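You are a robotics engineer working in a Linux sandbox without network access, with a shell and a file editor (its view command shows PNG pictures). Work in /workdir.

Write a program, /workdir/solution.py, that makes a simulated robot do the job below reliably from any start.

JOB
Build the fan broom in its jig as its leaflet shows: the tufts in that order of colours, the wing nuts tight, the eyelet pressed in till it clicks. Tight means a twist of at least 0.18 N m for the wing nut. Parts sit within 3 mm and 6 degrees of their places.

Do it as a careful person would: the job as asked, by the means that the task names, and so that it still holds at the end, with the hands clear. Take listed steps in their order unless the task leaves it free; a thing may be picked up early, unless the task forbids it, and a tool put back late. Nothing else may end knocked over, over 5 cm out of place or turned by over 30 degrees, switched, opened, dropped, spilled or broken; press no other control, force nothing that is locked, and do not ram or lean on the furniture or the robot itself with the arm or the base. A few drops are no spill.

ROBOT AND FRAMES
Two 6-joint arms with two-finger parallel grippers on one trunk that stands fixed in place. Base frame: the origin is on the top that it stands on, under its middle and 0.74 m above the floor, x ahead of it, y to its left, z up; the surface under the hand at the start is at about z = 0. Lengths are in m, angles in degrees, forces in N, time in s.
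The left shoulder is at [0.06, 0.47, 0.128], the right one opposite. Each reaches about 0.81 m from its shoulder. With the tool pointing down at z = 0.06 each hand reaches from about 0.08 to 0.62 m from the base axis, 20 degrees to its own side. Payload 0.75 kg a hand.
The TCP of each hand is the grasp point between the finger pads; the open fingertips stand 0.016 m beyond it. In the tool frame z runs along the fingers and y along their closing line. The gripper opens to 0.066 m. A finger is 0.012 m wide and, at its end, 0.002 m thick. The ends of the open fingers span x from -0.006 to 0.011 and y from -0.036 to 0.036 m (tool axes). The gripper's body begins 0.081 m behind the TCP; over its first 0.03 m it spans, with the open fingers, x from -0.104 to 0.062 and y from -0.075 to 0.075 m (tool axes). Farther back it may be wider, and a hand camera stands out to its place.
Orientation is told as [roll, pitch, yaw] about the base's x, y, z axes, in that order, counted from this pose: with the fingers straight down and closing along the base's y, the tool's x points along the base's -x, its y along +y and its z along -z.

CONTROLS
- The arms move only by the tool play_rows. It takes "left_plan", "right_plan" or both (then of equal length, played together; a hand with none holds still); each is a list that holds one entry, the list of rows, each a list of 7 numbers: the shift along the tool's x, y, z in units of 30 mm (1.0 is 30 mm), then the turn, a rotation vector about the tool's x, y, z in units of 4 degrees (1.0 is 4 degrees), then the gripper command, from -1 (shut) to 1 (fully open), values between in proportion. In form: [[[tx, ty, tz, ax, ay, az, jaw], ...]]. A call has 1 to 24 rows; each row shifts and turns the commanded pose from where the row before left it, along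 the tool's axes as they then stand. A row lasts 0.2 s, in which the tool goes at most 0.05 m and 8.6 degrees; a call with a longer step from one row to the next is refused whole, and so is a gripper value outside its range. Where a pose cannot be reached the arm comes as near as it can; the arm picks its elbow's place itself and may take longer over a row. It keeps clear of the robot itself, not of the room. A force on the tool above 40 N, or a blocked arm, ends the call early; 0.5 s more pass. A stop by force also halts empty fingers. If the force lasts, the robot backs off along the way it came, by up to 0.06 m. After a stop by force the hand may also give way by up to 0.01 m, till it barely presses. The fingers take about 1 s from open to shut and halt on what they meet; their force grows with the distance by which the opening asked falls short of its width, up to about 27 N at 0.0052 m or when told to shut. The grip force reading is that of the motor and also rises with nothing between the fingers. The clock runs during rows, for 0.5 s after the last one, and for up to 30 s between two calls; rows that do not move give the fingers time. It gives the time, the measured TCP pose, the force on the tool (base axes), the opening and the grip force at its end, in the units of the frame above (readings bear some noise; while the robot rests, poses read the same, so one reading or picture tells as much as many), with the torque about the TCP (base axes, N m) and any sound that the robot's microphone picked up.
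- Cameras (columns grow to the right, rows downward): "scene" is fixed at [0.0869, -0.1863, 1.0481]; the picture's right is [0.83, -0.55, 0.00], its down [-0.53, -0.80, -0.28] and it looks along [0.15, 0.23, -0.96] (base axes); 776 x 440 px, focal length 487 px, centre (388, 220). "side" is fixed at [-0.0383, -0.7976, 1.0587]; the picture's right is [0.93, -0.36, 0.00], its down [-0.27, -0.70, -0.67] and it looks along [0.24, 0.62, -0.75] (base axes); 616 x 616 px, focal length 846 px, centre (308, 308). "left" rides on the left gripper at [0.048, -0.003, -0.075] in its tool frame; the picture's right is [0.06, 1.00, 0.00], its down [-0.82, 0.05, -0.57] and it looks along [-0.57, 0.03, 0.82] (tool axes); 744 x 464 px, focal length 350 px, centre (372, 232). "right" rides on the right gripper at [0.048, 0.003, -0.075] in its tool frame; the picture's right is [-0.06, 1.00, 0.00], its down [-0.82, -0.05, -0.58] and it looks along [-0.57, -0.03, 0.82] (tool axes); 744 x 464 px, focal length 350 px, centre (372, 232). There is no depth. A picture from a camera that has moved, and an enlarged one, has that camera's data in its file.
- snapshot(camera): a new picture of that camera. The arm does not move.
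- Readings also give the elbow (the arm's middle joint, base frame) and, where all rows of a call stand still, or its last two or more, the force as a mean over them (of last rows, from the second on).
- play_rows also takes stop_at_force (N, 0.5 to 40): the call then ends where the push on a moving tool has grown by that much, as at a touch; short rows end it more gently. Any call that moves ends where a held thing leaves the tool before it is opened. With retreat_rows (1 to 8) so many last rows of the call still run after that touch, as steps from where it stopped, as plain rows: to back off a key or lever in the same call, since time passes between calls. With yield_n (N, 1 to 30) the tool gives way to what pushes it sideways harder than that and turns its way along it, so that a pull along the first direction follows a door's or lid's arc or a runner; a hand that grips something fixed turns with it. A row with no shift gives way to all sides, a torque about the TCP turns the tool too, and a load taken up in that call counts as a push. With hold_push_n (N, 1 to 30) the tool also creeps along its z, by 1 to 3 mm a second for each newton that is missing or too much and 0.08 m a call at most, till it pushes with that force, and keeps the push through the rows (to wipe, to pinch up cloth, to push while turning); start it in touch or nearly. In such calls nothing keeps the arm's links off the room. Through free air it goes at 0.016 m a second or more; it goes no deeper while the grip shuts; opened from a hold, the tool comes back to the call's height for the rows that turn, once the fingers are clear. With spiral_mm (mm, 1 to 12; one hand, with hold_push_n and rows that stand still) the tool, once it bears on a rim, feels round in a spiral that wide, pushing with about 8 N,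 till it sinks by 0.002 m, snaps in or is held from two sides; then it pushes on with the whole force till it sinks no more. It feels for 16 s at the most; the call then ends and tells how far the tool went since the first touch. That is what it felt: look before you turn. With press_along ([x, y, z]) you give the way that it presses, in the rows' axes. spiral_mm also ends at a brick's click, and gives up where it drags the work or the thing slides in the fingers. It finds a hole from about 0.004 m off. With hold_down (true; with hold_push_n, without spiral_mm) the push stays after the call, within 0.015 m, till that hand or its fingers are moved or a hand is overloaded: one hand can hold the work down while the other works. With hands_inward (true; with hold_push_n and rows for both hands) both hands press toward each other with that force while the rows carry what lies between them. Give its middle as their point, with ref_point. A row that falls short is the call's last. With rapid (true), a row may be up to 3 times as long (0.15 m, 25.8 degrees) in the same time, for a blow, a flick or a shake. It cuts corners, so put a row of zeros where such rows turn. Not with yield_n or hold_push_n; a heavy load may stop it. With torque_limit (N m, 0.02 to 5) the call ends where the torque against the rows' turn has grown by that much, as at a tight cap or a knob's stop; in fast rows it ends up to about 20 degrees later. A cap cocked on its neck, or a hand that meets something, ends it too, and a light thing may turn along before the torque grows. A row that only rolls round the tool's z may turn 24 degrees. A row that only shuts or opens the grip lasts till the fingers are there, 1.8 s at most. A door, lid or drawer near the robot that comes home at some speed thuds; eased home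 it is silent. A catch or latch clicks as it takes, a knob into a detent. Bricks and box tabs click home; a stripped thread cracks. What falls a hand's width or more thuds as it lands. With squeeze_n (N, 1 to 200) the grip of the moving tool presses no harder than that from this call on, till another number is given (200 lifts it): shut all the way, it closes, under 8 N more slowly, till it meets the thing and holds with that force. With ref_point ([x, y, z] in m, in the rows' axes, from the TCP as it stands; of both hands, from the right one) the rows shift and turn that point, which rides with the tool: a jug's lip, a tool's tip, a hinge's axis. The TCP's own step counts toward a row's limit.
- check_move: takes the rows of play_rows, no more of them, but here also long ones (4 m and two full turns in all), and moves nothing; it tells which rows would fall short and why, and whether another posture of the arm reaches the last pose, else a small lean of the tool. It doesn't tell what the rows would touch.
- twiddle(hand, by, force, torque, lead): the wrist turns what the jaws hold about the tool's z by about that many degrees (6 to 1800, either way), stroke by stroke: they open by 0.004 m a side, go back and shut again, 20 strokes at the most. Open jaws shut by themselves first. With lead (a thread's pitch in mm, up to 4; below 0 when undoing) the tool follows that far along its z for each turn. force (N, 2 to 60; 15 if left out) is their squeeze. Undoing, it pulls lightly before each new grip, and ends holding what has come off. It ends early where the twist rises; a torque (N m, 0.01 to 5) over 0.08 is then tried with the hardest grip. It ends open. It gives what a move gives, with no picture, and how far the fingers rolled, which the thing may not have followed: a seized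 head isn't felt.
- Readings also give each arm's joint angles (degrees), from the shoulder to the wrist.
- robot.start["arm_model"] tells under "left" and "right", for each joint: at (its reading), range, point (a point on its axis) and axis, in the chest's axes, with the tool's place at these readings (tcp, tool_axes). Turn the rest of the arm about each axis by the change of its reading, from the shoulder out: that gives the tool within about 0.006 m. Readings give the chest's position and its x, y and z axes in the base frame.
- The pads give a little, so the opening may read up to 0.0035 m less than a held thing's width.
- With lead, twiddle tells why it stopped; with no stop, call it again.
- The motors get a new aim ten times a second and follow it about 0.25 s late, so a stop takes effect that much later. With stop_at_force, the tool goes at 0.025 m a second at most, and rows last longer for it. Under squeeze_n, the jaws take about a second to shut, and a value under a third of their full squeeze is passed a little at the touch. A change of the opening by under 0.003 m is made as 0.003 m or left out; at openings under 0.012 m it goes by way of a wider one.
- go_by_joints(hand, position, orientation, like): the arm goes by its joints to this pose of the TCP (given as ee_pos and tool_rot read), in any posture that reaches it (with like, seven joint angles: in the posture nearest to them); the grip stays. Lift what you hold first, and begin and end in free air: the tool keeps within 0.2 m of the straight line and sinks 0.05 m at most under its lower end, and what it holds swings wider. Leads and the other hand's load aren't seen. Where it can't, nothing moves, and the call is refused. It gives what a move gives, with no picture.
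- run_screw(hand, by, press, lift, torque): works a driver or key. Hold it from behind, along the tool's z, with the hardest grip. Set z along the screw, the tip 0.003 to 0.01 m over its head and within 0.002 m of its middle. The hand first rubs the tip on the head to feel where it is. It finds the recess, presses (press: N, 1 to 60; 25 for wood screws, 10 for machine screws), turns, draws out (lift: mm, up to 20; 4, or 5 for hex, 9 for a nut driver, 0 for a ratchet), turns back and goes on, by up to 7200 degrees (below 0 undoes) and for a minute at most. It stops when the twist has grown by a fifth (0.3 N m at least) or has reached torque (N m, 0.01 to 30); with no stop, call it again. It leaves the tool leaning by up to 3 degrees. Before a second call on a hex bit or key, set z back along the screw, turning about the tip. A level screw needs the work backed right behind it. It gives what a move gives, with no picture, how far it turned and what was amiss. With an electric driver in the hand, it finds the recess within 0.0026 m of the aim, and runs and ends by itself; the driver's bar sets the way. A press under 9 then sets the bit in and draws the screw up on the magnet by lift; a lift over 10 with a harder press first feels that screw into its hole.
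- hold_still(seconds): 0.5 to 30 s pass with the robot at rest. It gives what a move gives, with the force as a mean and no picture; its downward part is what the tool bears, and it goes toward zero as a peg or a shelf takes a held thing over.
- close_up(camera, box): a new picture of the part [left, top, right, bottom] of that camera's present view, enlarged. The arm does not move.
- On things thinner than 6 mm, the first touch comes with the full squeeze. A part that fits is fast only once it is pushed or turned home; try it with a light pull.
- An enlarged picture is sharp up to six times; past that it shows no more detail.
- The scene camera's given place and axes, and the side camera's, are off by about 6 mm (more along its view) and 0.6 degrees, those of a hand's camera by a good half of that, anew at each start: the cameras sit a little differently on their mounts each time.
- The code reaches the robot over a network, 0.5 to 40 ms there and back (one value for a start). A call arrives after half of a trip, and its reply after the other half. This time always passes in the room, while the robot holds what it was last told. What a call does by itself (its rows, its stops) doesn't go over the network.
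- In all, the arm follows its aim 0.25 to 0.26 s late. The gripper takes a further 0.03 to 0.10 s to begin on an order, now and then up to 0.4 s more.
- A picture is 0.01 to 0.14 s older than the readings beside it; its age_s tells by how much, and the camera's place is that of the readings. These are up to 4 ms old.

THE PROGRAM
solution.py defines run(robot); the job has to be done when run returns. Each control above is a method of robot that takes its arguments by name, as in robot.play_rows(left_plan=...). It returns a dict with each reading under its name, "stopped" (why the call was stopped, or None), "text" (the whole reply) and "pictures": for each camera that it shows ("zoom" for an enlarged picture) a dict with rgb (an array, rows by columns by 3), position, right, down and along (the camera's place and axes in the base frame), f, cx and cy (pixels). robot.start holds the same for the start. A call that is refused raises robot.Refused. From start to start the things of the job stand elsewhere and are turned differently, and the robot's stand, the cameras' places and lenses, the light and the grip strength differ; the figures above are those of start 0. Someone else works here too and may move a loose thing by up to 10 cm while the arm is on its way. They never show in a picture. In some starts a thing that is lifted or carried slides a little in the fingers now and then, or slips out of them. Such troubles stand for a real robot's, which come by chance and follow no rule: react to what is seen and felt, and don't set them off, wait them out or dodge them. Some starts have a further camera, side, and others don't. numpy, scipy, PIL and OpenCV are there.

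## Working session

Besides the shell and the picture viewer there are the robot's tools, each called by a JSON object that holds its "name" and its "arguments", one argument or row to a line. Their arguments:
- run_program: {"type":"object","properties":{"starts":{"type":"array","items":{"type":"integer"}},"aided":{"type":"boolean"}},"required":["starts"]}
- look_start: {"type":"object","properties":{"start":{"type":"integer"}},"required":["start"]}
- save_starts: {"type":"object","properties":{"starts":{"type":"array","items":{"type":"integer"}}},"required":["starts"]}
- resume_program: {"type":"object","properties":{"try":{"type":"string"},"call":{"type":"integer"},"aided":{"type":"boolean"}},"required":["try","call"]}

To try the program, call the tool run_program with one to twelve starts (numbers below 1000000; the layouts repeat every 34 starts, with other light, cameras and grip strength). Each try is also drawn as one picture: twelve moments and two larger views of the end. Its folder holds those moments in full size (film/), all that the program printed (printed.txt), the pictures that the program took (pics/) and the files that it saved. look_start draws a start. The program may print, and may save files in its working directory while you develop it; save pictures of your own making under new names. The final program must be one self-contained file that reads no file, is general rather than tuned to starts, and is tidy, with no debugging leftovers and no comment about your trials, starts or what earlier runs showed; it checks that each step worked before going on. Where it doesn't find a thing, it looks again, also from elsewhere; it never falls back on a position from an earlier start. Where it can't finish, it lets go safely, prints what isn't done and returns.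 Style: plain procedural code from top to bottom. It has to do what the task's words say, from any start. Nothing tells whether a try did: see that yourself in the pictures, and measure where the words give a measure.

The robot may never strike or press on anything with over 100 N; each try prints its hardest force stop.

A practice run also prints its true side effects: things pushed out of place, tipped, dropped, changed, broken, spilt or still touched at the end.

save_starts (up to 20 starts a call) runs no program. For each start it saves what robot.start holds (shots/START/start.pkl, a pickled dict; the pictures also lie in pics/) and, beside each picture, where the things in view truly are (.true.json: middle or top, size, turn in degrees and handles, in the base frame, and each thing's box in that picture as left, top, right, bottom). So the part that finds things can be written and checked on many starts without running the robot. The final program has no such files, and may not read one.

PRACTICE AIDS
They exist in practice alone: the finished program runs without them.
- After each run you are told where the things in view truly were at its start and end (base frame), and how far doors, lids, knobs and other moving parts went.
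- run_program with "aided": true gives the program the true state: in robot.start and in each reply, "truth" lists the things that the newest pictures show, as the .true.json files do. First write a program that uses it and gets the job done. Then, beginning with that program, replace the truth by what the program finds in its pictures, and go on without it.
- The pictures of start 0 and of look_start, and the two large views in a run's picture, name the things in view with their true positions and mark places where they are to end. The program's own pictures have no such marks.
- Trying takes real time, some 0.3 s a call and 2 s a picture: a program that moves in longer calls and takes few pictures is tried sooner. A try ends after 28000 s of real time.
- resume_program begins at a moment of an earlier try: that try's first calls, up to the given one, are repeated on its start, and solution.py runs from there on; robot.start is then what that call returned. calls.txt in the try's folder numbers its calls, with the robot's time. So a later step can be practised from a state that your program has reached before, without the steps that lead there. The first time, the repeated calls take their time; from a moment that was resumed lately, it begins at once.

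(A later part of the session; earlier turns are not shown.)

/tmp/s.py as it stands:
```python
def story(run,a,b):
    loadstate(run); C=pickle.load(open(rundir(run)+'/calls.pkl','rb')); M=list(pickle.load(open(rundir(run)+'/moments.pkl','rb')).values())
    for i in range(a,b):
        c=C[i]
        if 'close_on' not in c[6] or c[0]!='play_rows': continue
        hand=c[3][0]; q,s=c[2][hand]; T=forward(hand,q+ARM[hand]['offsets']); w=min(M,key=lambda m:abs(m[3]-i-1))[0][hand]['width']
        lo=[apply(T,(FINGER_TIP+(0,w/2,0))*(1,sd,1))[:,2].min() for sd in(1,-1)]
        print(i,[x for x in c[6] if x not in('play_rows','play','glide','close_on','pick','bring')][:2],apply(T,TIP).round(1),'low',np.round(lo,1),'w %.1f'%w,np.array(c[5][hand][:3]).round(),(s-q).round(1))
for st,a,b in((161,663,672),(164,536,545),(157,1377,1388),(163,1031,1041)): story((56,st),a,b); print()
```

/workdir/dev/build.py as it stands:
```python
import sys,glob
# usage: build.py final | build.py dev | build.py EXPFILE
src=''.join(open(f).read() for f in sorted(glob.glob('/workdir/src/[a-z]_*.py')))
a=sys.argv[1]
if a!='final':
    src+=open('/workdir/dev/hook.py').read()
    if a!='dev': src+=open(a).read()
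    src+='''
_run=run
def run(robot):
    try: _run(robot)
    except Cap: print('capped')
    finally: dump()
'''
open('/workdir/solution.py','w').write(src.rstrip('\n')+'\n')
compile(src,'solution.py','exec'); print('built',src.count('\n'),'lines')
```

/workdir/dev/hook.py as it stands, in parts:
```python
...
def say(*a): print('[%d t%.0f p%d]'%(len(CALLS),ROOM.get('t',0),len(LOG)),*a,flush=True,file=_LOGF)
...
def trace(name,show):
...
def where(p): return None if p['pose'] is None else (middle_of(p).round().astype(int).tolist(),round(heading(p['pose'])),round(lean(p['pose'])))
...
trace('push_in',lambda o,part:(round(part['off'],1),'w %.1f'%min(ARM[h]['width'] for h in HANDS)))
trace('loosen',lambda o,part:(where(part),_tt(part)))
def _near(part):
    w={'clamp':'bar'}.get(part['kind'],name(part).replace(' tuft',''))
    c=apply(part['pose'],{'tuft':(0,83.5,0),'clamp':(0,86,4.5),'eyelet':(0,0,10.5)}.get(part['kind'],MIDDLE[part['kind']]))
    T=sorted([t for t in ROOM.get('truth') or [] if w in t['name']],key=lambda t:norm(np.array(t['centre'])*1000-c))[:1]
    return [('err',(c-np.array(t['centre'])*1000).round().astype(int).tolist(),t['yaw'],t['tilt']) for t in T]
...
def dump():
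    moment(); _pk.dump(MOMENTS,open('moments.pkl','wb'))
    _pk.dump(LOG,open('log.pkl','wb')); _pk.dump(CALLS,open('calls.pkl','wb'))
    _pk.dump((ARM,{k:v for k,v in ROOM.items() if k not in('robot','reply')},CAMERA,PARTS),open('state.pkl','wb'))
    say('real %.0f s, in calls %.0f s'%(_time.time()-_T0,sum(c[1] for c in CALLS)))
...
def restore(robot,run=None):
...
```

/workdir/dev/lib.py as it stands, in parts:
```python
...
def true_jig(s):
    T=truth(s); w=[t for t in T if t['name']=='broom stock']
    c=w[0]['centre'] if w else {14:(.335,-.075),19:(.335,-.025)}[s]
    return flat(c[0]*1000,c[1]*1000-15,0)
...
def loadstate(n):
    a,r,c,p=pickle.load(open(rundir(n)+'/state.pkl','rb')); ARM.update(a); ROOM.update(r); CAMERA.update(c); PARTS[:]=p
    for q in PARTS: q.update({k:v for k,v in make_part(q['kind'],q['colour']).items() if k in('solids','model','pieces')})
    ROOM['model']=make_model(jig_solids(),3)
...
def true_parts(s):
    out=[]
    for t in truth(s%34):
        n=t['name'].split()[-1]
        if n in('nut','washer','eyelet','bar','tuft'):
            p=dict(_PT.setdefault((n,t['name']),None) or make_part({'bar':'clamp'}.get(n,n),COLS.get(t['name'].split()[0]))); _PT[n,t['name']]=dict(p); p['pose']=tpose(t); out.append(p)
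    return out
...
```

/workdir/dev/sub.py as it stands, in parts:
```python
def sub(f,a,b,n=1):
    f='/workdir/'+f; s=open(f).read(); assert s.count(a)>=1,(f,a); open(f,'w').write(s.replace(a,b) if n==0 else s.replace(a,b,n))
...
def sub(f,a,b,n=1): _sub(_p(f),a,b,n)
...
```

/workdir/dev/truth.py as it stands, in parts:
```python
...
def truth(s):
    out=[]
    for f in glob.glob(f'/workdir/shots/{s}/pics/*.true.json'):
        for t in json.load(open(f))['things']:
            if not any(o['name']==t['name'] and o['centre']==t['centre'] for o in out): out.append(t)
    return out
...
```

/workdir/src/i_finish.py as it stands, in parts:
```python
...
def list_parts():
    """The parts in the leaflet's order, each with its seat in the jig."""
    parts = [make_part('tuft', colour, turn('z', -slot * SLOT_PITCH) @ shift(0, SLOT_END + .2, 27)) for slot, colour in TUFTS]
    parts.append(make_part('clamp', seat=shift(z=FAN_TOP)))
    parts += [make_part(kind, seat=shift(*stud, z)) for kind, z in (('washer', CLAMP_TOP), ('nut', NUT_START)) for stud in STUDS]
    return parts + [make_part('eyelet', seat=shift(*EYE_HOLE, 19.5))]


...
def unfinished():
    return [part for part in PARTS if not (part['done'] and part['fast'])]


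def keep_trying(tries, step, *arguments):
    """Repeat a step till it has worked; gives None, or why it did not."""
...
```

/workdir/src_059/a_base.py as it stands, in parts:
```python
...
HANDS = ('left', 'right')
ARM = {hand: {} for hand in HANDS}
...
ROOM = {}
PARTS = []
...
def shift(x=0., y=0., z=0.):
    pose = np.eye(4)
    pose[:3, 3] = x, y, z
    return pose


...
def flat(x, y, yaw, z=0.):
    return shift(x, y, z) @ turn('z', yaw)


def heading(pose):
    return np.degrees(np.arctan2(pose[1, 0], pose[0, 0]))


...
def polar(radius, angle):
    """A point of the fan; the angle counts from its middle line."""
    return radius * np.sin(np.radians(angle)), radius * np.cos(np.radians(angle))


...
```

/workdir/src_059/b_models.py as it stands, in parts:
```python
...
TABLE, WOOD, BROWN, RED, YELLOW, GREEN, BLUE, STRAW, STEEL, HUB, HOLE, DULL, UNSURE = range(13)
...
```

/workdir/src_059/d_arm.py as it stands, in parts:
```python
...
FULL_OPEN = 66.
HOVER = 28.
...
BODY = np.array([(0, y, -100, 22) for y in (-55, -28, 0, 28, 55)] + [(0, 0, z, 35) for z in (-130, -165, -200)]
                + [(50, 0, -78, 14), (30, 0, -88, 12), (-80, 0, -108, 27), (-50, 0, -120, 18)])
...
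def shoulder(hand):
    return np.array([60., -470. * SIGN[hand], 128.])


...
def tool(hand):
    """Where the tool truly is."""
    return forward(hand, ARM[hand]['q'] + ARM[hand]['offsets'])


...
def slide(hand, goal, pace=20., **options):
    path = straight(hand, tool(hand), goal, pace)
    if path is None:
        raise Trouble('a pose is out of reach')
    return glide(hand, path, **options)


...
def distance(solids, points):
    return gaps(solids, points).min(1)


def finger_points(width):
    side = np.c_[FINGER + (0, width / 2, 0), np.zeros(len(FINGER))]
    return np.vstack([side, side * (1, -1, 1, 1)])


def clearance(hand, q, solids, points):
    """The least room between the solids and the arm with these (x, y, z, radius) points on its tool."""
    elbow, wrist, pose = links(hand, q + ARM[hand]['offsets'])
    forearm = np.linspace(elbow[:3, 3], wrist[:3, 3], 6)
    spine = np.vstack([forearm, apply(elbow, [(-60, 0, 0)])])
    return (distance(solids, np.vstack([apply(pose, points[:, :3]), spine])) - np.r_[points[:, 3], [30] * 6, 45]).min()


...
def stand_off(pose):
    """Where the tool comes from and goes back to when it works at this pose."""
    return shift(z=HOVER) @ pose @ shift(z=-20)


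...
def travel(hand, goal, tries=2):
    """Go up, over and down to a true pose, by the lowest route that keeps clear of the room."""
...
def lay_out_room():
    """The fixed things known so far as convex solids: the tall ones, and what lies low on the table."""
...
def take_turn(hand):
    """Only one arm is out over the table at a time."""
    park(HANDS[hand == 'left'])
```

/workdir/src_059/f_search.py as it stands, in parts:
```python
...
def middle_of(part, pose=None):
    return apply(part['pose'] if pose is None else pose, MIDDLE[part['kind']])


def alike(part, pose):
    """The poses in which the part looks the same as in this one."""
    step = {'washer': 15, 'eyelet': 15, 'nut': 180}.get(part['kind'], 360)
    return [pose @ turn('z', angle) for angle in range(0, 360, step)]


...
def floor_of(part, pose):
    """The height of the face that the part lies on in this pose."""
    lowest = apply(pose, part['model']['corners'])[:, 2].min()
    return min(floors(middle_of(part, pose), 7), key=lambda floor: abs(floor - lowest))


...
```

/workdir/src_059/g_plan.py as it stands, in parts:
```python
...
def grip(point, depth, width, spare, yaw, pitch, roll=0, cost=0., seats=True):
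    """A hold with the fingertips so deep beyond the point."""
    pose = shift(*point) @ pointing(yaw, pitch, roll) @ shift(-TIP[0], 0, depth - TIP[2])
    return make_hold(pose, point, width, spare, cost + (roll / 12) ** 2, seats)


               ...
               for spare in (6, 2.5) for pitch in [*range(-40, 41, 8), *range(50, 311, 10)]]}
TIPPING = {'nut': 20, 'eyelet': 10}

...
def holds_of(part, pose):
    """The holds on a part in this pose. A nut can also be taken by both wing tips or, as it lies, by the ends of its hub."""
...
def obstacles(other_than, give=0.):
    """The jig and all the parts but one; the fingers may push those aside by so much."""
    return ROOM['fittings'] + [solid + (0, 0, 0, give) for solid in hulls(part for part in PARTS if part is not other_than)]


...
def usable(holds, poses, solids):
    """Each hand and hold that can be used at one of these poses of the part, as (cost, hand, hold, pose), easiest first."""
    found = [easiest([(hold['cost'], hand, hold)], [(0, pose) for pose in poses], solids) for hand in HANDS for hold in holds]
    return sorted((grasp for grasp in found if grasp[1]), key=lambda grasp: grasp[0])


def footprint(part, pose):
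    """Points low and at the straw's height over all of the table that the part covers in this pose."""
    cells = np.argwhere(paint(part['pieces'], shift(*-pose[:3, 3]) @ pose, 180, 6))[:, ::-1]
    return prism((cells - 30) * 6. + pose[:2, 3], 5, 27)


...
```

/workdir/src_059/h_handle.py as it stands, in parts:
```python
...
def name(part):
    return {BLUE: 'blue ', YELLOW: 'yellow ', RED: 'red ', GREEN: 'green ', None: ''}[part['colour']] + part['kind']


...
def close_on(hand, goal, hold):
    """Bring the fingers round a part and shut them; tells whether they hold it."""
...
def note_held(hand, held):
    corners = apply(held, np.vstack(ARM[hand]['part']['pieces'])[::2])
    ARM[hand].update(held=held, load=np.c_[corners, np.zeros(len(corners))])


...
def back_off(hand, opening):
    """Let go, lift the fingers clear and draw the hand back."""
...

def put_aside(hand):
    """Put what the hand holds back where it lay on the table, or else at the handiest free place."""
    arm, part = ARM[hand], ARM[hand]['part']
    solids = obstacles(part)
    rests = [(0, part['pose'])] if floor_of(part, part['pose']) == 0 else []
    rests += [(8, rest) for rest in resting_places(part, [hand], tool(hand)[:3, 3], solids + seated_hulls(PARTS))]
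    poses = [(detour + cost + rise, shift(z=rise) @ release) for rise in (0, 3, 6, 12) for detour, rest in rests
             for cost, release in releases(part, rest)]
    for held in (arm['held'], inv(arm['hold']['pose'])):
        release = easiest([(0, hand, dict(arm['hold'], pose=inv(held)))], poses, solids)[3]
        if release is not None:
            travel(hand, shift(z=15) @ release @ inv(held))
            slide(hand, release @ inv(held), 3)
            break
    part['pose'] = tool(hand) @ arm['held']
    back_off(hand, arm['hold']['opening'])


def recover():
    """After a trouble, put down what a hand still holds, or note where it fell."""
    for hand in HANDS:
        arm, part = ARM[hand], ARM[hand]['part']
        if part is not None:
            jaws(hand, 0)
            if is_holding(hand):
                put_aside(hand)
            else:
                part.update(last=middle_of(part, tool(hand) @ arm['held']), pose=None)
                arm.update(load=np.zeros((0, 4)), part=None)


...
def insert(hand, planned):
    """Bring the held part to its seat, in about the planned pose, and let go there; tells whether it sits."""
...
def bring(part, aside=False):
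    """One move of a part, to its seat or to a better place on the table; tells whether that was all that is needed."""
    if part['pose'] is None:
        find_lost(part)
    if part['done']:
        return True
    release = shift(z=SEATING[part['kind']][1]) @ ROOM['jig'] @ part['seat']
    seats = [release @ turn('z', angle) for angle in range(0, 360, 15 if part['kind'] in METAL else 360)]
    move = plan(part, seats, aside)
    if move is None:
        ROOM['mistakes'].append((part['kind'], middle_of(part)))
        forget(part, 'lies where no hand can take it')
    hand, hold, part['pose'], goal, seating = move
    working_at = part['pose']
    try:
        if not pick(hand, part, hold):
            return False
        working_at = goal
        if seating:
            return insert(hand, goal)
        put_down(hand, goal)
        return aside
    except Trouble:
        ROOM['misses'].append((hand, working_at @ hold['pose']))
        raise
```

```bash
cd /workdir; cat src/f_search.py
```

```text
# ---------------------------------------------------------------- recognising the parts

SHAPES = {'clamp': clamp_solids, 'washer': washer_solids, 'nut': nut_solids, 'eyelet': eyelet_solids}
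MIDDLE = {'tuft': (0, 31, 0), 'clamp': (0, 101, 4.5), 'washer': (0, 0, 1.3), 'nut': (0, 0, 10), 'eyelet': (0, 0, 14)}
METAL = ('washer', 'nut', 'eyelet')
# The ways a part can rest on a level face, each with the span of headings over which it looks different.
RESTS = {'tuft': [(shift(0, -31, 7), 360)], 'clamp': [(shift(0, -101), 360)], 'washer': [(np.eye(4), 1)],
         'nut': [(np.eye(4), 180), *((shift(0, 10, 7) @ turn('x', 90) @ turn('z', rolled), 360) for rolled in (0, -16, 16)),
                 (shift(z=5.9) @ turn('x', 115) @ shift(z=-10), 360)],
         'eyelet': [(np.eye(4), 1), (shift(0, 14, 11.5) @ turn('x', 90), 360), (shift(z=21) @ turn('x', 180), 1),
                    (shift(z=11.2) @ turn('x', 67) @ shift(z=-14), 360)]}
# The ways a washer can lean on a wall.
LEANS = [(shift(z=11 * np.sin(np.radians(angle))) @ turn('x', angle), 360) for angle in (24, 40)]


def make_part(kind, colour=None, seat=None):
    solids = tuft_solids(colour) if kind == 'tuft' else SHAPES[kind]()
    model = make_model(solids, *{'tuft': (2, DULL, .5), 'clamp': (3, DULL)}.get(kind, [1]))
    pieces = {'tuft': [corners for corners, _ in solids], 'clamp': arc(73, 129, 54, 0, 9, 4)}.get(kind, [model['corners']])
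    return dict(kind=kind, colour=colour, solids=solids, model=model, pieces=pieces, seat=seat,
                pose=None, last=None, done=False, fast=kind not in ('nut', 'eyelet'), off=0., pushes=0, moves=0)


def middle_of(part, pose=None):
    return apply(part['pose'] if pose is None else pose, MIDDLE[part['kind']])


def alike(part, pose):
    """The poses in which the part looks the same as in this one."""
    step = {'washer': 15, 'eyelet': 15, 'nut': 180}.get(part['kind'], 360)
    return [pose @ turn('z', angle) for angle in range(0, 360, step)]


def hulls(parts):
    return [faces(apply(part['pose'], piece)) for part in parts if part['pose'] is not None for piece in part['pieces']]


def seated(kind):
    return [part for part in PARTS if part['done'] and part['kind'] == kind]


def floors(point, radius):
    """The heights of the level faces within this radius of a point, the highest first."""
    stock = [solid for solid in ROOM['fittings'] if solid_top(solid) > HANDLE_TOP - 1] + hulls(seated('tuft'))
    levels = (CLAMP_TOP, hulls(seated('clamp'))), (HANDLE_TOP + 2.5, stock), (12, ROOM['fittings'])
    return [z for z, solids in levels if solids and distance(solids, np.array([(*point[:2], z - 3)]))[0] < radius] + [0]


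def floor_of(part, pose):
    """The height of the face that the part lies on in this pose."""
    lowest = apply(pose, part['model']['corners'])[:, 2].min()
    return min(floors(middle_of(part, pose), 7), key=lambda floor: abs(floor - lowest))


def is_by_straw(point):
    """Whether a point is at the straw of a seated tuft, whose tips are easily taken for metal."""
    return any(norm(apply(part['pose'], (0, 145, 0))[:2] - point[:2]) < 55 for part in seated('tuft'))


def is_open_floor(point, floor):
    """Whether a part at this point can lie on this floor: on the topmost one there, or under the straw."""
    return floor in floors(point, 7)[:1 + is_by_straw(point)]


def solid_top(solid):
    return -solid[solid[:, 2].argmax(), 3]


def without_twins(pic, part):
    """The picture without the seated parts that have this part's colour."""
    colour = part['solids'][0][1]
    return without(pic, [apply(other['pose'], corners) for other in PARTS if other['done']
                         for corners, material in other['solids'] if material == colour], 2)


def on_level(pic, pixels, height):
    """Where the rays through these pixels meet the level plane at this height."""
    rays = np.c_[(pixels - pic['centre']) / pic['f'], np.ones(len(pixels))] @ pic['pose'][:3, :3].T
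    return pic['pose'][:3, 3] + rays * (height - pic['pose'][2, 3]) / rays[:, 2:]


def edge_field(rgb, seen, softness):
    """Each cell's edge as a complex number: up to 1 long, at twice the angle of the edge's normal."""
    down, across = np.gradient(np.log(cv2.GaussianBlur(rgb, (0, 0), .6) + 12), axis=(0, 1))
    field = ((across + 1j * down) ** 2).sum(2)
    return field / (np.abs(field) + softness ** 2) * cv2.erode(seen.astype(np.uint8), np.ones((3, 3)))


def standouts(pic, area, height):
    """Small grey things with edges in many directions, the plainest first."""
    rgb, seen, places = top_view(pic, area, height, 2)
    field = edge_field(rgb, seen, .08) * likeness(cv2.GaussianBlur(rgb, (0, 0), 1), STEEL, .12)
    size, real, imaginary = (cv2.GaussianBlur(np.float32(a), (0, 0), 4) for a in (np.abs(field), field.real, field.imag))
    score = size - np.hypot(real, imaginary)
    peaks = (score == cv2.dilate(score, np.ones((13, 13)))) & (score > .08)
    return places[peaks][np.argsort(-score[peaks])]


def match_outline(pic, model, poses, middle, radius, extent, cell):
    """For each pose, the best match of the model's outline with the picture, shifted by up to the radius, as (score, pose)."""
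    steps, half, whole = round(radius / cell), round(extent / cell), dict(pic, free=np.ones_like(pic['free']))
    area = np.repeat(middle[:2], 2) + np.tile((-steps - half, steps + half + .5), 2) * cell
    field, size = edge_field(*top_view(pic, area, middle[2], cell)[:2], .04), 2 * steps + 1
    for pose in poses:
        shown, normals, _ = outline(model, whole, pose)
        if len(shown) > 10:
            pixels = project(pic, model['points'][shown], pose)[0]
            at, ahead = ((on_level(pic, p, middle[2]) - middle) @ (1, 1j, 0) / cell
                         for p in (pixels, pixels + normals[:, ::-1] * (1, -1)))
            columns, rows = (np.clip(a.round(), -half, half).astype(int) + half for a in (at.real, at.imag))
            weights = -np.exp(-2j * np.angle(ahead - at)) / len(shown)
            score = sum((field[v:v + size, u:u + size] * w).real for u, v, w in zip(columns, rows, weights))
            v, u = np.unravel_index(score.argmax(), score.shape)
            yield score[v, u], shift((u - steps) * cell, (v - steps) * cell) @ pose


def spot_metal(pic, part, point, radius, rests, levels=()):
    """The best match of a metal part near this point in each rest, on its floor or at these levels, as (score, pose)."""
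    for floor, (rest, span) in itertools.product(levels or floors(point, radius + 12), rests):
        middle = on_level(pic, project(pic, point[None])[0], floor + 8)[0]
        poses = (flat(*middle[:2], yaw, floor) @ rest for yaw in range(0, span, 10))
        matches = match_outline(pic, part['model'], poses, middle, radius, 28, .5 if pic['camera'] in HANDS else 1)
        yield max((match for match in matches if levels or is_open_floor(middle_of(part, match[1]), floor)),
                  key=lambda match: match[0], default=(0., None))


def spot_coloured(pic, part, area, floor=0):
    """Matches of a tuft's binding or of the clamp by their colour, as (score, pose), the best first."""
    colour, rest, cell = part['solids'][0][1], RESTS[part['kind']][0][0], 2.5
    coloured = [corners for corners, material in part['solids'] if material == colour]
    radius = norm(apply(rest, np.vstack(coloured))[:, :2], axis=1).max() + 14
    rgb, seen, places = top_view(pic, np.add(area, np.array([-1, 1, -1, 1]) * radius), floor + 8, cell)

    def stencil(yaw):
        inner = paint(coloured, turn('z', yaw) @ rest, radius, cell)
        around = cv2.dilate(inner, np.ones((9, 9))) - cv2.dilate(inner, np.ones((3, 3)))
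        inner = cv2.erode(inner, np.ones((2, 2)))
        return [inner / inner.sum() - around / around.sum()]

    score, yaws = best_matches([np.where(seen, likeness(rgb, colour, .17), .35)], stencil, range(0, 360, 5))
    score *= ((places[..., :2] >= area[::2]) & (places[..., :2] <= area[1::2])).all(2)
    while score.max() > .35:
        peak = np.unravel_index(score.argmax(), score.shape)
        yield score[peak], facing([pic], part, flat(*places[peak][:2], yaws[peak], floor) @ rest)
        score[norm(places - places[peak], axis=2) < radius] = 0


def straw_at(pic, pose):
    """How much the picture looks like straw, in colour and grain, where a tuft in this pose has its straw."""
    x, y = np.meshgrid(np.arange(-12, 12.1, .75), np.arange(64, 110, 1.5))
    pixels = project(pic, np.stack([x, y, np.full(x.shape, 3.)], -1), pose)[0]
    seen = cv2.erode(in_view(pic, pixels).astype(np.uint8), np.ones((3, 3))) > 0
    if (seen & (np.abs(x) < 4)).sum() < 30:
        return .6
    rgb = sample(pic['rgb'], np.clip(pixels, -9, 9999))
    along, across = np.minimum(np.abs(np.gradient(np.log(rgb.mean(2) + 12))), .15)
    return 20 * (across - along)[seen].mean() + likeness(rgb, STRAW, .08)[seen & (np.abs(x) < 4)].mean()


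def fit_part(pic, part, guess, doubt, tilt=1., height=2.5):
    """A part's pose fitted to the picture, and the share of its outline that fits."""
    middle = middle_of(part, guess)
    reaches = np.array((2, 1.2, .6, .3, 0)) * doubt * pic['f'] / project(pic, middle)[1]
    doubts = doubt, doubt, height, tilt, tilt, 2 * doubt
    pose, share, count = fit_model(part['model'], pic, guess, doubts, reaches, shift(*middle))[:3]
    return pose, share * (count > 20)


def guesses_near(pic, part, middle, floor, radius):
    """Poses, if any, in which a part on this floor would look as the picture does about this point."""
    if part['kind'] in METAL:
        return [pose for score, pose in spot_metal(pic, part, middle, radius, RESTS[part['kind']], [floor]) if score > .25]
    area = np.repeat(middle[:2], 2) + np.tile((-radius, radius), 2)
    return [pose for _, pose in itertools.islice(spot_coloured(without_twins(pic, part), part, area, floor), 1)]


def facing(pics, part, pose, margin=0.):
    """The pose, or the same binding with the straw at its other end if the pictures show that by such a margin."""
    flipped = pose @ flat(0, 62, 180)
    turned = part['kind'] == 'tuft' and sum(straw_at(pic, flipped) - straw_at(pic, pose) for pic in pics) > margin
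    return flipped if turned else pose


def fit_coloured(pic, part, guess, **doubts):
    """The pose of a tuft or the clamp that lies about where it is guessed, or None."""
    middle, rest = middle_of(part, guess), RESTS[part['kind']][0][0]
    floor = middle[2] - middle_of(part, rest)[2]
    period = 180 if part['kind'] == 'tuft' else 360
    guesses = [shift(*middle_of(part, spot)) @ turn('z', wrap(heading(spot) - heading(guess), period)) @ shift(*-middle) @ guess
               for spot in guesses_near(pic, part, middle, floor, 20)]
    pose, share = max((fit_part(pic, part, pose, 4, **doubts) for pose in guesses + [guess]), key=lambda fit: fit[1])
    return facing([pic], part, pose, .3 * (floor > 8)) if share > .5 else None


def fit_both(pics, part, pose):
    """A part's pose in any attitude, fitted to pictures from different sides, and the share of its outline that fits."""
    points = part['model']['points'][::7]
    for doubt in (5, 3, 1.5):
        fits = [fit_part(pic, part, pose, doubt, 2 * doubt, doubt) for pic in pics]

        def misfit(vector):
            return np.ravel([(project(pic, points, pose @ twist(vector))[0] - project(pic, points, fit)[0]) * share / pic['f']
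                             for pic, (fit, share) in zip(pics, fits)])

        pose = pose @ twist(least_squares(misfit, np.zeros(6), max_nfev=6).x)
    return pose, np.mean([fit_part(pic, part, pose, .7, .5, .5)[1] for pic in pics])


def fit_fallen(pics, part):
    """The pose of a part that may lie on something, at any height and lean, near where it was taken to lie; or None."""
    middle, radius = middle_of(part), 20 if part['kind'] in METAL else 60
    guesses = [pose for pic in pics for floor in (0, 12, 23, 34, 45) for pose in guesses_near(pic, part, middle, floor, radius)]
    pose, share = max((fit_both(pics, part, guess) for guess in [part['pose']] + guesses), key=lambda fit: fit[1])
    if part['kind'] == 'tuft':
        pose = facing(pics, part, pose @ turn('y', np.degrees(np.arctan2(pose[2, 0], pose[2, 2]))))
    return pose if share > .45 else None


def rest_near(part, pose):
    """The pose with the height and lean of the rest that it is near, or None."""
    floor = floor_of(part, pose)
    for (rest, _), same in itertools.product(RESTS[part['kind']], alike(part, pose)):
        place = same @ inv(rest)
        if place[2, 2] > .991 and -8 < place[2, 3] - floor < 6:
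            return flat(*(middle_of(part, pose)[:2]), heading(place), floor) @ rest


def levelled(part, pose):
    """The rest that the pose is near; else the part leans on something, perhaps with its low side on the floor."""
    rest, height = rest_near(part, pose), apply(pose, part['model']['corners'])[:, 2].min() - floor_of(part, pose)
    return shift(z=-height * (height < 3)) @ pose if rest is None else rest


def refit(pic, part, doubts, tilt):
    """The best fit of a part about its known pose, as (pose, share). How one leans on something is known only roughly."""
    middle, leaning = shift(*middle_of(part)), rest_near(part, part['pose']) is None
    tips = [(0, 0)] + [polar(10, angle) for angle in range(0, 360, 60) if leaning]
    guesses = [middle @ twist([0, 0, 0, *tip, 0]) @ inv(middle) @ part['pose'] for tip in tips]
    return max((fit_part(pic, part, guess, doubt, max(tilt, 3 * leaning)) for guess in guesses for doubt in doubts),
               key=lambda fit: fit[1])


def is_dark(pic, part, pose):
    """Whether the part is much darker than what lies around it, as the eyelet is."""
    corners, middle = apply(pose, part['model']['corners']), middle_of(part, pose)
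    inner, outer = (sample(pic['rgb'], project(pic, points[None])[0]).mean(2)
                    for points in (middle + (corners - middle) * .8, np.c_[circle(32, middle[:2], 32), np.zeros(32)]))
    return np.median(inner) < .5 * np.median(outer)


def fit_metal(pic, part, point, radius, rests, tilt=1., levels=()):
    """The fits of a metal part near this point in about these rests, as (score, kind, pose)."""
    matches = list(spot_metal(pic, part, point, radius, rests, levels))
    top = max(score for score, _ in matches)
    for score, pose in matches:
        if score > max(.3, top - .15) and is_dark(pic, part, pose) == (part['kind'] == 'eyelet'):
            pose, share = fit_part(pic, part, pose, 2, tilt)
            yield top + share - .15 * (part['kind'] == 'washer'), part['kind'], pose


def recognise(pic, point, radius, parts):
    """Which of these metal parts is near this point, as (score, kind, pose); a score under 1 means none."""
    kinds, fits = {part['kind']: part for part in parts}, [(0., None, None)]
    for kind, part in kinds.items():
        fits += fit_metal(pic, part, point, radius, RESTS[kind])
    if 'washer' in kinds and max(fit[0] for fit in fits) < 1.05 and distance(ROOM['fittings'], point[None])[0] < 25:
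        fits += (fit for fit in fit_metal(pic, kinds['washer'], point, radius, LEANS, 8, (0, 12))
                 if distance(ROOM['fittings'], apply(fit[2], [(0, 11, 0)]))[0] < 5)
    return max(fits, key=lambda fit: fit[0])


# ---------------------------------------------------------------- searching the table

def table_cells():
    """Points of the table top where a part can lie."""
    x, y = np.meshgrid(np.arange(-90, ROOM['jig'][0, 3] + 380, 20.), ROOM['jig'][1, 3] + np.arange(-535, 710, 20.))
    cells = np.c_[x.ravel(), y.ravel(), np.full(x.size, 9.)]
    reached = np.min([norm(cells[:, :2] - shoulder(hand)[:2], axis=1) for hand in HANDS], 0) < 740
    return cells[reached & (distance(ROOM['tall'], cells) > 0)]


def in_sight(lens, points, solids):
    """Which points the camera sees well, from above and past these solids."""
    pixels, depth = project(lens, points)
    rays = lens['pose'][:3, 3] - points
    good = in_view(lens, pixels) & (depth > 20) & (norm(rays[:, :2], axis=1) < 1.2 * rays[:, 2])
    for share in (0, .05, .12, .25, .5):
        good[good] = distance(solids, points[good] + rays[good] * share) > 0
    return good


def scan(camera, cells):
    """Take a picture and enter the missing parts that it shows among these cells."""
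    pic = take(camera)
    screens = ROOM['tall'] + [faces(arm_hull(hand)) for hand in HANDS if hand != camera]
    shown = in_sight(pic, cells, screens)
    if not shown.any():
        return
    area = np.c_[cells[shown, :2].min(0) - 15, cells[shown, :2].max(0) + 15].ravel()

    def is_new(point):
        known = hulls(part for part in PARTS if not part['done'])
        return (norm(cells[:, :2] - point[:2], axis=1).min() < 25 and in_sight(pic, point[None], screens)[0]
                and (not known or distance(known, point[None])[0] > 2))

    def is_mistaken(point, kind):
        return sum(norm(point[:2] - place[:2]) < 12 for what, place in ROOM['mistakes'] if what == kind) > (camera in HANDS)

    def enter(score, kind, pose):
        for part in missing(kind)[:1]:
            middle = middle_of(part, pose)
            if score > 1.05 + .25 * is_by_straw(middle) and is_new(middle) and (score > 1.5 or not is_mistaken(middle, kind)):
                part['pose'] = levelled(part, pose)

    for part in sorted(missing('clamp', 'tuft'), key=lambda part: part['kind']):
        spots = ((pose, middle_of(part, pose)) for score, pose in spot_coloured(without_twins(pic, part), part, area) if score > .5)
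        part['pose'] = next((pose for pose, middle in spots if is_new(middle) and not is_mistaken(middle, part['kind'])), None)
    closes, doubtful = [], []
    for point in list(filter(is_new, standouts(pic, area, 9)))[:40]:
        if missing(*METAL) and is_new(point):
            around = point + prism(circle(32, corners=4), 0, 0)
            if not any(is_framed(close, project(close, around)[0]).all() for close in closes):
                closes.append(without_twins(take_close(camera, around, 8), missing(*METAL)[0]))
            close = max(closes, key=lambda close: is_framed(close, project(close, around)[0]).sum())
            doubtful.append(recognise(close, point, 14, missing(*METAL)))
            if doubtful[-1][0] > 1.4:
                enter(*doubtful.pop())
    for match in sorted(doubtful, key=lambda match: -match[0]):
        enter(*match)


def missing(*kinds):
    return [part for part in PARTS if part['pose'] is None and part['kind'] in kinds]


def sweep(cells, height):
    """Bring a hand's camera over these cells, view by view, and from new sides after a failed search; gives that hand."""
    views, turns = [], ((0, 90, -90), (90,), (-90,), (0,))[ROOM['failed searches'] % 4]
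    for hand in HANDS:
        lens = dict(CAMERA[hand], pose=ARM[hand]['mount'], free=CAMERA[hand]['free'].copy())
        hide_fingers(lens, np.eye(4), FULL_OPEN)
        lens['free'] = cv2.erode(lens['free'], np.ones((61, 61)), borderValue=0)
        for angle, radius, turned, pitch in itertools.product(range(-60, 125, 15), (220, 320, 420, 500), turns, (0, 22)):
            pose = flat(*shoulder(hand)[:2], angle * SIGN[hand], height) @ shift(radius) @ pointing(turned, pitch)
            if is_free(hand, pose, 25):
                views.append((hand, pose, in_sight(dict(lens, pose=pose @ ARM[hand]['mount']), cells, ROOM['tall'])))
    left, chosen = np.ones(len(cells), bool), []
    while views:
        hand, pose, seen = views.pop(np.argmax([(view[2] & left).sum() for view in views]))
        if (seen & left).sum() < 4:
            break
        if is_allowed(hand, joints_for(hand, pose)):
            left &= ~seen
            chosen.append((hand, pose))
    for hand in sorted(HANDS, key=lambda hand: (hand == 'left') != bool(missing('tuft'))):
        for pose in [pose for who, pose in chosen if who == hand]:
            ARM[hand]['jaw'] = FULL_OPEN
            take_turn(hand)
            travel(hand, pose)
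            yield hand


def cameras(near):
    """Ever new views as (camera, cells): around where a part was lost, if one was, then from the fixed cameras, then all over."""
    cells = table_cells()
    if near is None:
        cells = cells[distance(ROOM['low'][1:], cells) > 0]
    else:
        yield from ((hand, cells) for hand in sweep(cells[norm(cells[:, :2] - near[:2], axis=1) < 135], 170))
    for hand in HANDS:
        park(hand)
    yield from ((camera, cells) for camera in ROOM['fixed'])
    yield from ((hand, cells) for hand in sweep(cells, 260))


def search(parts, near=None):
    """Look till these parts are found; tells whether they are."""
    for camera, cells in cameras(near) if ROOM['failed searches'] < 5 else ():
        scan(camera, cells)
        if all(part['pose'] is not None for part in parts):
            return True
    ROOM['failed searches'] += 1
    ROOM['mistakes'] = []
    return False
```

```bash
cd /workdir; cat > /tmp/q1.py <<'EOF'
loadstate((59,228)); L0=[inv(ROOM['jig'])@ROOM['jig']@p for p in ROOM['leaflet']]
for h in HANDS: ARM[h]['offsets']=np.zeros(6)
pts=np.vstack([BODY,finger_points(FULL_OPEN)])
def is_allowed(hand,q): return clearance(hand,q,ROOM['body'],pts)>5
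rng=np.random.default_rng(int(sys.argv[1])); out=[]; tot=0; t0=time.time()
for s in range(int(sys.argv[1]),34,2):
    ROOM['jig']=true_jig(s); ROOM['misses']=[]; lay_out_room(); PARTS[:]=true_parts(s)
    for p in PARTS:
        p0=p['pose']
        for k in range(6):
            pose=shift(*polar(rng.uniform(50,100),rng.uniform(0,360)))@p0
            fp=footprint(p,pose)
            if distance(obstacles(p)+ROOM['tall'],fp).min()<2 or fp[:,0].min()<-90: continue
            tot+=1
            m=middle_of(p,pose)
            near=distance(ROOM['tall'],m[None])[0]
            if near>110 and min(norm(m[:2]-shoulder(h)[:2]) for h in HANDS)<560: continue
            p['pose']=pose
            takes=next(filter(None,(usable(holds_of(p,pose),alike(p,pose),obstacles(p,g)) for g in (0,3))),None)
            if not takes: out.append((s,[q is p for q in PARTS].index(True),p['kind'],pose)); print(s,p['kind'],m.round(),round(heading(pose)),'near %.0f'%near,flush=True)
            p['pose']=p0
print('total',tot,'fail',len(out),time.time()-t0); pickle.dump(out,open('/tmp/q1_%s.pkl'%sys.argv[1],'wb'))
EOF
(timeout 560 dev/py 0 < /tmp/q1.py > /tmp/q1_0.txt 2>&1 &  timeout 560 dev/py 1 < /tmp/q1.py > /tmp/q1_1.txt 2>&1; wait); cat /tmp/q1_0.txt /tmp/q1_1.txt
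```

```text
2 tuft [146. 342.   7.] -59 near 52
2 nut [558.   4.   7.] 90 near 11
6 tuft [188. 388.   7.] -17 near 50
6 nut [ 185. -402.    7.] 160 near 42
6 nut [ 193. -410.    7.] 160 near 46
10 tuft [171. 421.   7.] -8 near 21
14 tuft [68. 16.  7.] 29 near 21
14 tuft [697. 296.   7.] 6 near 24
14 tuft [693. 320.   7.] 6 near 28
16 tuft [67. 14.  7.] -177 near 19
16 tuft [613. 228.   7.] -82 near 12
24 clamp [ 195. -355.    4.] -35 near 69
24 clamp [ 132. -325.    4.] -35 near 62
28 clamp [ 211. -420.    4.] 112 near 59
32 nut [ 121. -353.    7.] 165 near 32
total 881 fail 15 171.32001328468323
1 nut [-18. -76.   7.] -168 near 29
7 tuft [705. 287.   7.] -9 near 66
7 tuft [720. 272.   7.] -9 near 51
15 nut [ 150. -364.    7.] -94 near 33
17 nut [  70. -324.    7.] 36 near 39
19 tuft [182. 397.   7.] -4 near 41
25 tuft [101. 352.   7.] 118 near 25
25 nut [ 123. -342.    7.] -154 near 43
27 nut [63. -4.  7.] 119 near 14
total 825 fail 9 166.82993268966675
```

```bash
cd /workdir; cat > /tmp/q2.py <<'EOF'
loadstate((59,228))
for h in HANDS: ARM[h]['offsets']=np.zeros(6)
pts=np.vstack([BODY,finger_points(FULL_OPEN)])
def is_allowed(hand,q): return clearance(hand,q,ROOM['body'],pts)>5
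F=pickle.load(open('/tmp/q1_0.pkl','rb'))+pickle.load(open('/tmp/q1_1.pkl','rb'))
F.append((228%34,None,'tuft',flat(64,35,-175,7)@shift(0,-31)))
print([t for t in truth(0) if 'tuft' in t['name']][0])
def tg(alongs,pitches,rolls,w=13.8,sp=3): return [dict(grip((0,a,0),2.5,w,sp,y,p,r,0,False),tag=(a,y,p,r)) for a in alongs for y in (90,-90) for p in pitches for r in rolls]
sets={'tuft':dict(steep=tg((12,48,70),(-55,-48,-40,40,48,55),(-16,0,16)),rolled=tg((12,48,70),range(-40,41,10),(-32,-24,24,32)),
        s100=tg((100,),range(-40,41,10),(-16,0,16),20,6),s140=tg((140,),range(-40,41,10),(-16,0,16),30,6)),
      'clamp':dict(steep=[dict(grip((*polar(101,a),4.5),2.5,56,5,y-a,p),tag=(a,y,p)) for a in (0,-20,20,-40,40) for y in (0,180) for p in range(-48,49,8)])}
for s,i,kind,pose in F:
    ROOM['jig']=true_jig(s); ROOM['misses']=[]; lay_out_room(); PARTS[:]=true_parts(s)
    p=PARTS[i] if i is not None else min([q for q in PARTS if q['colour']==RED],key=lambda q:norm(middle_of(q)[:2]-(64,35))); p['pose']=pose
    res={}
    for n,hs in sets.get(kind,{}).items():
        u=usable(hs,[pose],obstacles(p,3)); res[n]=(len(u),u[0][2]['tag'],round(u[0][0])) if u else 0
    ia=is_allowed; is_allowed=lambda *a:True
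    n0=len(usable(holds_of(p,pose),alike(p,pose),obstacles(p,3))); is_allowed=ia
    print(s,kind,middle_of(p).round(),round(heading(pose)),'if allowed',n0,res)
EOF
dev/py < /tmp/q2.py
```

```text
{'name': 'green bound tuft', 'centre': [0.311, 0.245, 0.007], 'size': [0.167, 0.036, 0.014], 'yaw': 174.0, 'tilt': 0, 'foot_top_z': [0.0, 0.014], 'box': [239, 227, 333, 252]}
2 tuft [146. 342.   7.] -59 if allowed 151 {'steep': 0, 'rolled': 0, 's100': (1, (100, 90, 40, 0), 5), 's140': (11, (140, 90, 0, 0), 0)}
2 nut [558.   4.   7.] 90 if allowed 0 {}
6 tuft [188. 388.   7.] -17 if allowed 124 {'steep': 0, 'rolled': 0, 's100': 0, 's140': 0}
6 nut [ 185. -402.    7.] 160 if allowed 50 {}
6 nut [ 193. -410.    7.] 160 if allowed 56 {}
10 tuft [171. 421.   7.] -8 if allowed 21 {'steep': 0, 'rolled': 0, 's100': 0, 's140': 0}
14 tuft [68. 16.  7.] 29 if allowed 20 {'steep': 0, 'rolled': 0, 's100': (3, (100, 90, 30, 0), 4), 's140': (14, (140, 90, 10, 0), 1)}
14 tuft [697. 296.   7.] 6 if allowed 0 {'steep': 0, 'rolled': 0, 's100': 0, 's140': 0}
14 tuft [693. 320.   7.] 6 if allowed 0 {'steep': 0, 'rolled': 0, 's100': 0, 's140': 0}
16 tuft [67. 14.  7.] -177 if allowed 11 {'steep': 0, 'rolled': 0, 's100': (1, (100, -90, -20, 0), 3), 's140': (7, (140, 90, -10, 0), 1)}
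16 tuft [613. 228.   7.] -82 if allowed 0 {'steep': 0, 'rolled': 0, 's100': 0, 's140': 0}
24 clamp [ 195. -355.    4.] -35 if allowed 40 {'steep': 0}
24 clamp [ 132. -325.    4.] -35 if allowed 37 {'steep': 0}
28 clamp [ 211. -420.    4.] 112 if allowed 34 {'steep': (16, (-40, 180, 0), 0)}
32 nut [ 121. -353.    7.] 165 if allowed 35 {}
1 nut [-18. -76.   7.] -168 if allowed 15 {}
7 tuft [705. 287.   7.] -9 if allowed 0 {'steep': 0, 'rolled': 0, 's100': 0, 's140': 0}
7 tuft [720. 272.   7.] -9 if allowed 0 {'steep': 0, 'rolled': 0, 's100': 0, 's140': 0}
15 nut [ 150. -364.    7.] -94 if allowed 20 {}
17 nut [  70. -324.    7.] 36 if allowed 52 {}
19 tuft [182. 397.   7.] -4 if allowed 95 {'steep': 0, 'rolled': 0, 's100': 0, 's140': 0}
25 tuft [101. 352.   7.] 118 if allowed 64 {'steep': 0, 'rolled': 0, 's100': 0, 's140': (8, (140, 90, 0, 0), 1)}
25 nut [ 123. -342.    7.] -154 if allowed 56 {}
27 nut [63. -4.  7.] 119 if allowed 0 {}
24 tuft [64. 35.  7.] -175 if allowed 14 {'steep': 0, 'rolled': 0, 's100': 0, 's140': (5, (140, 90, 0, 0), 2)}
```

```bash
cd /workdir; grep -n "" runs/059_start228/log.txt | sed -n '/^[0-9]*:\[5[5-9][0-9] /,$p' | cut -c1-220 | head -70; cat exp/mend.py | head -30; cat src/e_calib.py | sed -n '/def is_free/,/^def [a-u]/p'; grep -n "def views_of" -A22 src/*.py | cut -d- -f3-
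```

```text
153:[550 t334 p70] sink   1.5 [-0.8 -0.1 -0.8]
154:[550 t334 p70] lower [-0.8 -0.1 -0.8] [ 0.4 -0.   0. ]
155:[551 t336 p70] try_seat True (-0.2, 0)
156:[556 t340 p71] look_at_seat ['0.84', '0.84', '0.84'] [ 0.4  0.4 -0. ] [-0.4  0.7  0.4  0.   0.   0. ]
157:[558 t342 p72]   fit fit_coloured tuft 0.82 56 [ 2.1  2.   0.2 -0.  -0.   3.7]
158:[558 t342 p72]   fit fit_coloured tuft 0.82 56 [ 1.1 -1.5  0.2 -0.1 -0.1  0.2]
159:[558 t342 p72] check_seat True [ 0.5 -1.8  0.2 -0.  -0.   0.2] []
160:[562 t345 p73] look_at_seat ['0.83', '0.84', '0.83'] [ 0.2 -0.6 -0.1] [-0.4  0.5  0.3  0.   0.   0. ]
161:[564 t347 p74] stray_tufts [0.3, -0.2, -0.2, -0.2]
162:[601 t347 p74] plan ===== red tuft ([117, 110, 7], -175, 0) left seat w13/24 lean 7,7 cost 0
163:[605 t354 p75]   fit fit_coloured tuft 0.00 0 [0. 0. 0. 0. 0. 0.]
164:[605 t354 p75] find_again TROUBLE the red tuft was not where it had been seen
165:[605 t354 p75] pick TROUBLE the red tuft was not where it had been seen
166:[605 t354 p75] bring TROUBLE the red tuft was not where it had been seen
167:[609 t359 p76] scan left missing []
168:[609 t359 p76] search True [('tuft', ([62, 32, 7], -175, 0))]
169:[609 t359 p76] inspect ([62, 32, 7], -175, 0) [0. 0. 1.] []
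170:[633 t359 p76] plan TROUBLE no plan ([62, 32, 7], -175, 0) cpu 2.0
171:[633 t359 p76] bring TROUBLE the red tuft lies where no hand can take it
172:[637 t366 p77] scan left missing []
173:[637 t366 p77] search True [('tuft', ([62, 32, 7], -175, 0))]
174:[637 t366 p77] inspect ([62, 32, 7], -175, 0) [0. 0. 1.] []
175:[661 t366 p77] plan TROUBLE no plan ([62, 32, 7], -175, 0) cpu 2.2
176:[661 t366 p77] bring TROUBLE the red tuft lies where no hand can take it
177:[665 t373 p78] scan left missing ['tuft']
178:[669 t376 p79] scan left missing ['tuft']
179:[673 t382 p80] scan left missing ['tuft']
180:[676 t386 p81] scan scene missing ['tuft'] cpu 2.8
181:[677 t386 p82] scan side missing ['tuft'] cpu 2.2
182:[681 t396 p83] scan left missing ['tuft']
183:[685 t401 p84] scan left missing ['tuft']
184:[689 t406 p85] scan left missing ['tuft']
185:[693 t413 p86] scan left missing ['tuft']
186:[697 t420 p87] scan left missing ['tuft']
187:[701 t426 p88] scan left missing ['tuft']
188:[705 t431 p89] scan left missing ['tuft']
189:[709 t437 p90] scan left missing ['tuft']
190:[714 t446 p91] scan left missing ['tuft']
191:[718 t453 p92] scan left missing ['tuft']
192:[722 t461 p93] scan left missing ['tuft']
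193:[726 t466 p94] scan left missing ['tuft']
194:[730 t474 p95] scan left missing ['tuft']
195:[736 t483 p96] scan right missing ['tuft']
196:[740 t488 p97] scan right missing ['tuft']
197:[744 t495 p98] scan right missing ['tuft']
198:[748 t502 p99] scan right missing ['tuft']
199:[752 t508 p100] scan right missing ['tuft']
200:[756 t514 p101] scan right missing ['tuft']
201:[760 t520 p102] scan right missing ['tuft']
202:[764 t524 p103] scan right missing ['tuft']
203:[768 t531 p104] scan right missing ['tuft']
204:[772 t538 p105] scan right missing ['tuft']
205:[777 t549 p106] scan right missing ['tuft']
206:[781 t554 p107] scan right missing ['tuft']
207:[785 t558 p108] scan right missing ['tuft']
208:[789 t565 p109] scan right missing ['tuft']
209:[789 t565 p109] search False [('tuft', None)] cpu 24.7
210:[789 t565 p109] bring TROUBLE the red tuft was not found
211:[795 t574 p110] scan left missing ['tuft']
212:[799 t578 p111] scan left missing ['tuft']
213:[805 t589 p112] scan right missing []
214:[805 t589 p112] search True [('tuft', ([64, 35, 7], -175, 0))]
215:[805 t589 p112] inspect ([64, 35, 7], -175, 0) [0. 0. 1.] []
216:[844 t589 p112] plan TROUBLE no plan ([64, 35, 7], -175, 0) cpu 2.3
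217:[844 t589 p112] bring TROUBLE the red tuft lies where no hand can take it
218:[850 t605 p113] scan left missing ['tuft']
219:[854 t608 p114] scan left missing ['tuft']
220:[860 t620 p115] scan right missing []
221:[860 t620 p115] search True [('tuft', ([64, 35, 7], -175, 0))]
222:[860 t620 p115] inspect ([64, 35, 7], -175, 0) [0. 0. 1.] []
CAP_REAL=1500
def run(robot):
    global _T0; _T0=_time.time(); PARTS[:]=list_parts(); restore(robot,52)
    for p in seated('nut'): p['fast']=True
    try:
        keep_trying(5,mend_tufts)
        keep_trying(3,advance,unfinished()[0])
        keep_trying(1,mend_tufts)
    finally: dump()
def is_free(hand, pose, room=15):
    q = joints_for(hand, pose)
    return q is not None and clearance(hand, q, ROOM['tall'] + ROOM['low'], bulk(hand)) > room


def view_pose(hand, point, range_, yaws, pitches):
    """The first free pose of the tool from which its camera has the point ahead of the fingers, at that range."""
    ray = np.array([0, -.23, 1])
    ahead, outward = apply(ARM[hand]['mount'], ray / norm(ray) * range_), flat(*point[:2], bearing(hand, point), point[2])
    poses = (outward @ turn('y', -leaning) @ pointing(yaw, pitch) @ shift(*-ahead)
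             for leaning in (0, 10, 20, 30) for pitch in pitches for yaw in yaws)
    return next((pose for pose in poses if is_free(hand, pose)), None)


def look_from(hand, point, range_, turned, pitches=(0, 15, 30)):
src/e_calib.py:137:def views_of(point, range_, turns, count):
    """Bring a camera to see a point from so many sides, one after the other; gives its hand each time."""
    hands = sorted(HANDS, key=lambda hand: norm(point[:2] - shoulder(hand)[:2]) + 200 * is_parked(hand))
    return itertools.islice((hand for hand in hands for turned in turns if look_from(hand, point, range_, turned)), count)


def high_views():
    """Pictures by the hands from high over the table ahead, for what the fixed cameras do not show."""
    for hand, aside in itertools.product(HANDS, (0, 200, -200)):
        if look_from(hand, np.array([400., aside, 0]), 400, 0, (5, -5, -15)):
            yield take(hand)


def find_jig(pic):
    """The jig's pose in a picture of the whole table, or None."""
    guess, score = spot_jig(pic, (0, 800, -500, 500), range(-180, 180, 6))
    pic['free'] &= cv2.erode((pic['rgb'].max(2) > 60).astype(np.uint8), np.ones((3, 3)))
    reaches = (25, 18, 12, 7, 4, 3) if pic['camera'] in HANDS else (8, 5, 3, 2)
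    doubt = (15, 15, 15, 4, 4, 5) if pic['camera'] in HANDS else (15, 15, 10, 1, 1, 5)
    pose, share, count = fit_model(ROOM['model'], pic, guess, doubt, reaches)[:3]
    return pose if score > .15 and share > .5 and count > 100 else None
```

```bash
cd /workdir; cat dev/sub.py; cat > /tmp/e1.py <<'EOF'
import sys; sys.path.insert(0,'/workdir/dev')
from sub import sub, redef
sub('g_plan', """TIPPING = {""", """STRAW_HOLDS = [grip((0, along, 0), 2.5, width, 12, yaw, pitch, roll, seats=False) for along, width in ((115, 24), (145, 31))
               for yaw in (90, -90) for pitch in range(-30, 31, 10) for roll in (-16, 0, 16)]
TIPPING = {""")
sub('h_handle', '''def put_aside(hand):
    """Put what the hand holds back where it lay on the table, or else at the handiest free place."""''',
'''def put_aside(hand, back=True):
    """Put what the hand holds back where it lay on the table, if that is wanted, or else at the handiest free place."""''')
sub('h_handle', "    rests = [(0, part['pose'])] if floor_of(part, part['pose']) == 0 else []", "    rests = [(0, part['pose'])] if back and floor_of(part, part['pose']) == 0 else []")
sub('h_handle', '''def recover():''', '''def draw_out(part):
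    """Move a tuft by its straw, where no hand gets at its binding; tells whether that worked."""
    for _, hand, hold, pose in usable(STRAW_HOLDS, [part['pose']], obstacles(part))[:1]:
        take_turn(hand)
        ARM[hand]['jaw'] = FULL_OPEN
        travel(hand, stand_off(pose @ hold['pose']))
        slide(hand, shift(z=HOVER) @ pose @ hold['pose'])
        close_on(hand, pose @ hold['pose'], hold)
        if 10 < ARM[hand]['width'] < 40:
            ARM[hand].update(part=part, hold=dict(hold, width=ARM[hand]['width']))
            note_held(hand, inv(tool(hand)) @ pose)
            slide(hand, shift(z=20) @ tool(hand), 7)
            put_aside(hand, back=False)
            return True
        back_off(hand, hold['opening'])
    return False


def recover():''')
sub('h_handle', '''    if move is None:
''', '''    if move is None and part['kind'] == 'tuft' and draw_out(part):
        return False
    if move is None:
''')
sub('dev/hook.py', "trace('loosen',", "trace('draw_out',lambda o,part:(o,where(part),_near(part)))\ntrace('close_on',lambda o,hand,goal,hold:(o,'width %.1f'%ARM[hand]['width']) if hold['width']>23.5 and hold['width']<35 else None)\ntrace('loosen',")
EOF
python3 /tmp/e1.py; cat > exp/straw.py <<'EOF'
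CAP_REAL=1500
def run(robot):
    global _T0; _T0=_time.time(); PARTS[:]=list_parts(); restore(robot,59)
    part=PARTS[4]
    try:
        say('part',name(part),where(part))
        say(keep_trying(6,advance,unfinished()[0]))
        keep_trying(1,mend_tufts)
    finally: dump()
EOF
python3 dev/build.py exp/straw.py; sed -n 605,612p runs/059_start228/calls.txt | cut -c1-150
```

```text
def sub(f,a,b,n=1):
    f='/workdir/'+f; s=open(f).read(); assert s.count(a)>=1,(f,a); open(f,'w').write(s.replace(a,b) if n==0 else s.replace(a,b,n))
def redef(f,name,text):
    import re
    f='/workdir/'+f; s=open(f).read(); m=re.search(r'^def %s\(.*?(?=^\S|\Z)'%name,s,re.S|re.M); assert m,name
    body=m.group(0); tail=body[len(body.rstrip('\n')):]
    open(f,'w').write(s[:m.start()]+(text.strip('\n')+tail if text.strip() else '')+s[m.end():])
_sub,_redef=sub,redef
def _p(f): return f if '/' in f else 'src/%s.py'%f
def sub(f,a,b,n=1): _sub(_p(f),a,b,n)
def redef(f,name,text): _redef(_p(f),name,text)
built 2492 lines
605 353.7 s close_up
606 357.5 s play_rows
607 358.3 s go_by_joints
608 359.3 s hold_still
609 359.4 s snapshot
610 360.3 s check_move
611 360.3 s check_move
612 360.4 s check_move
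```

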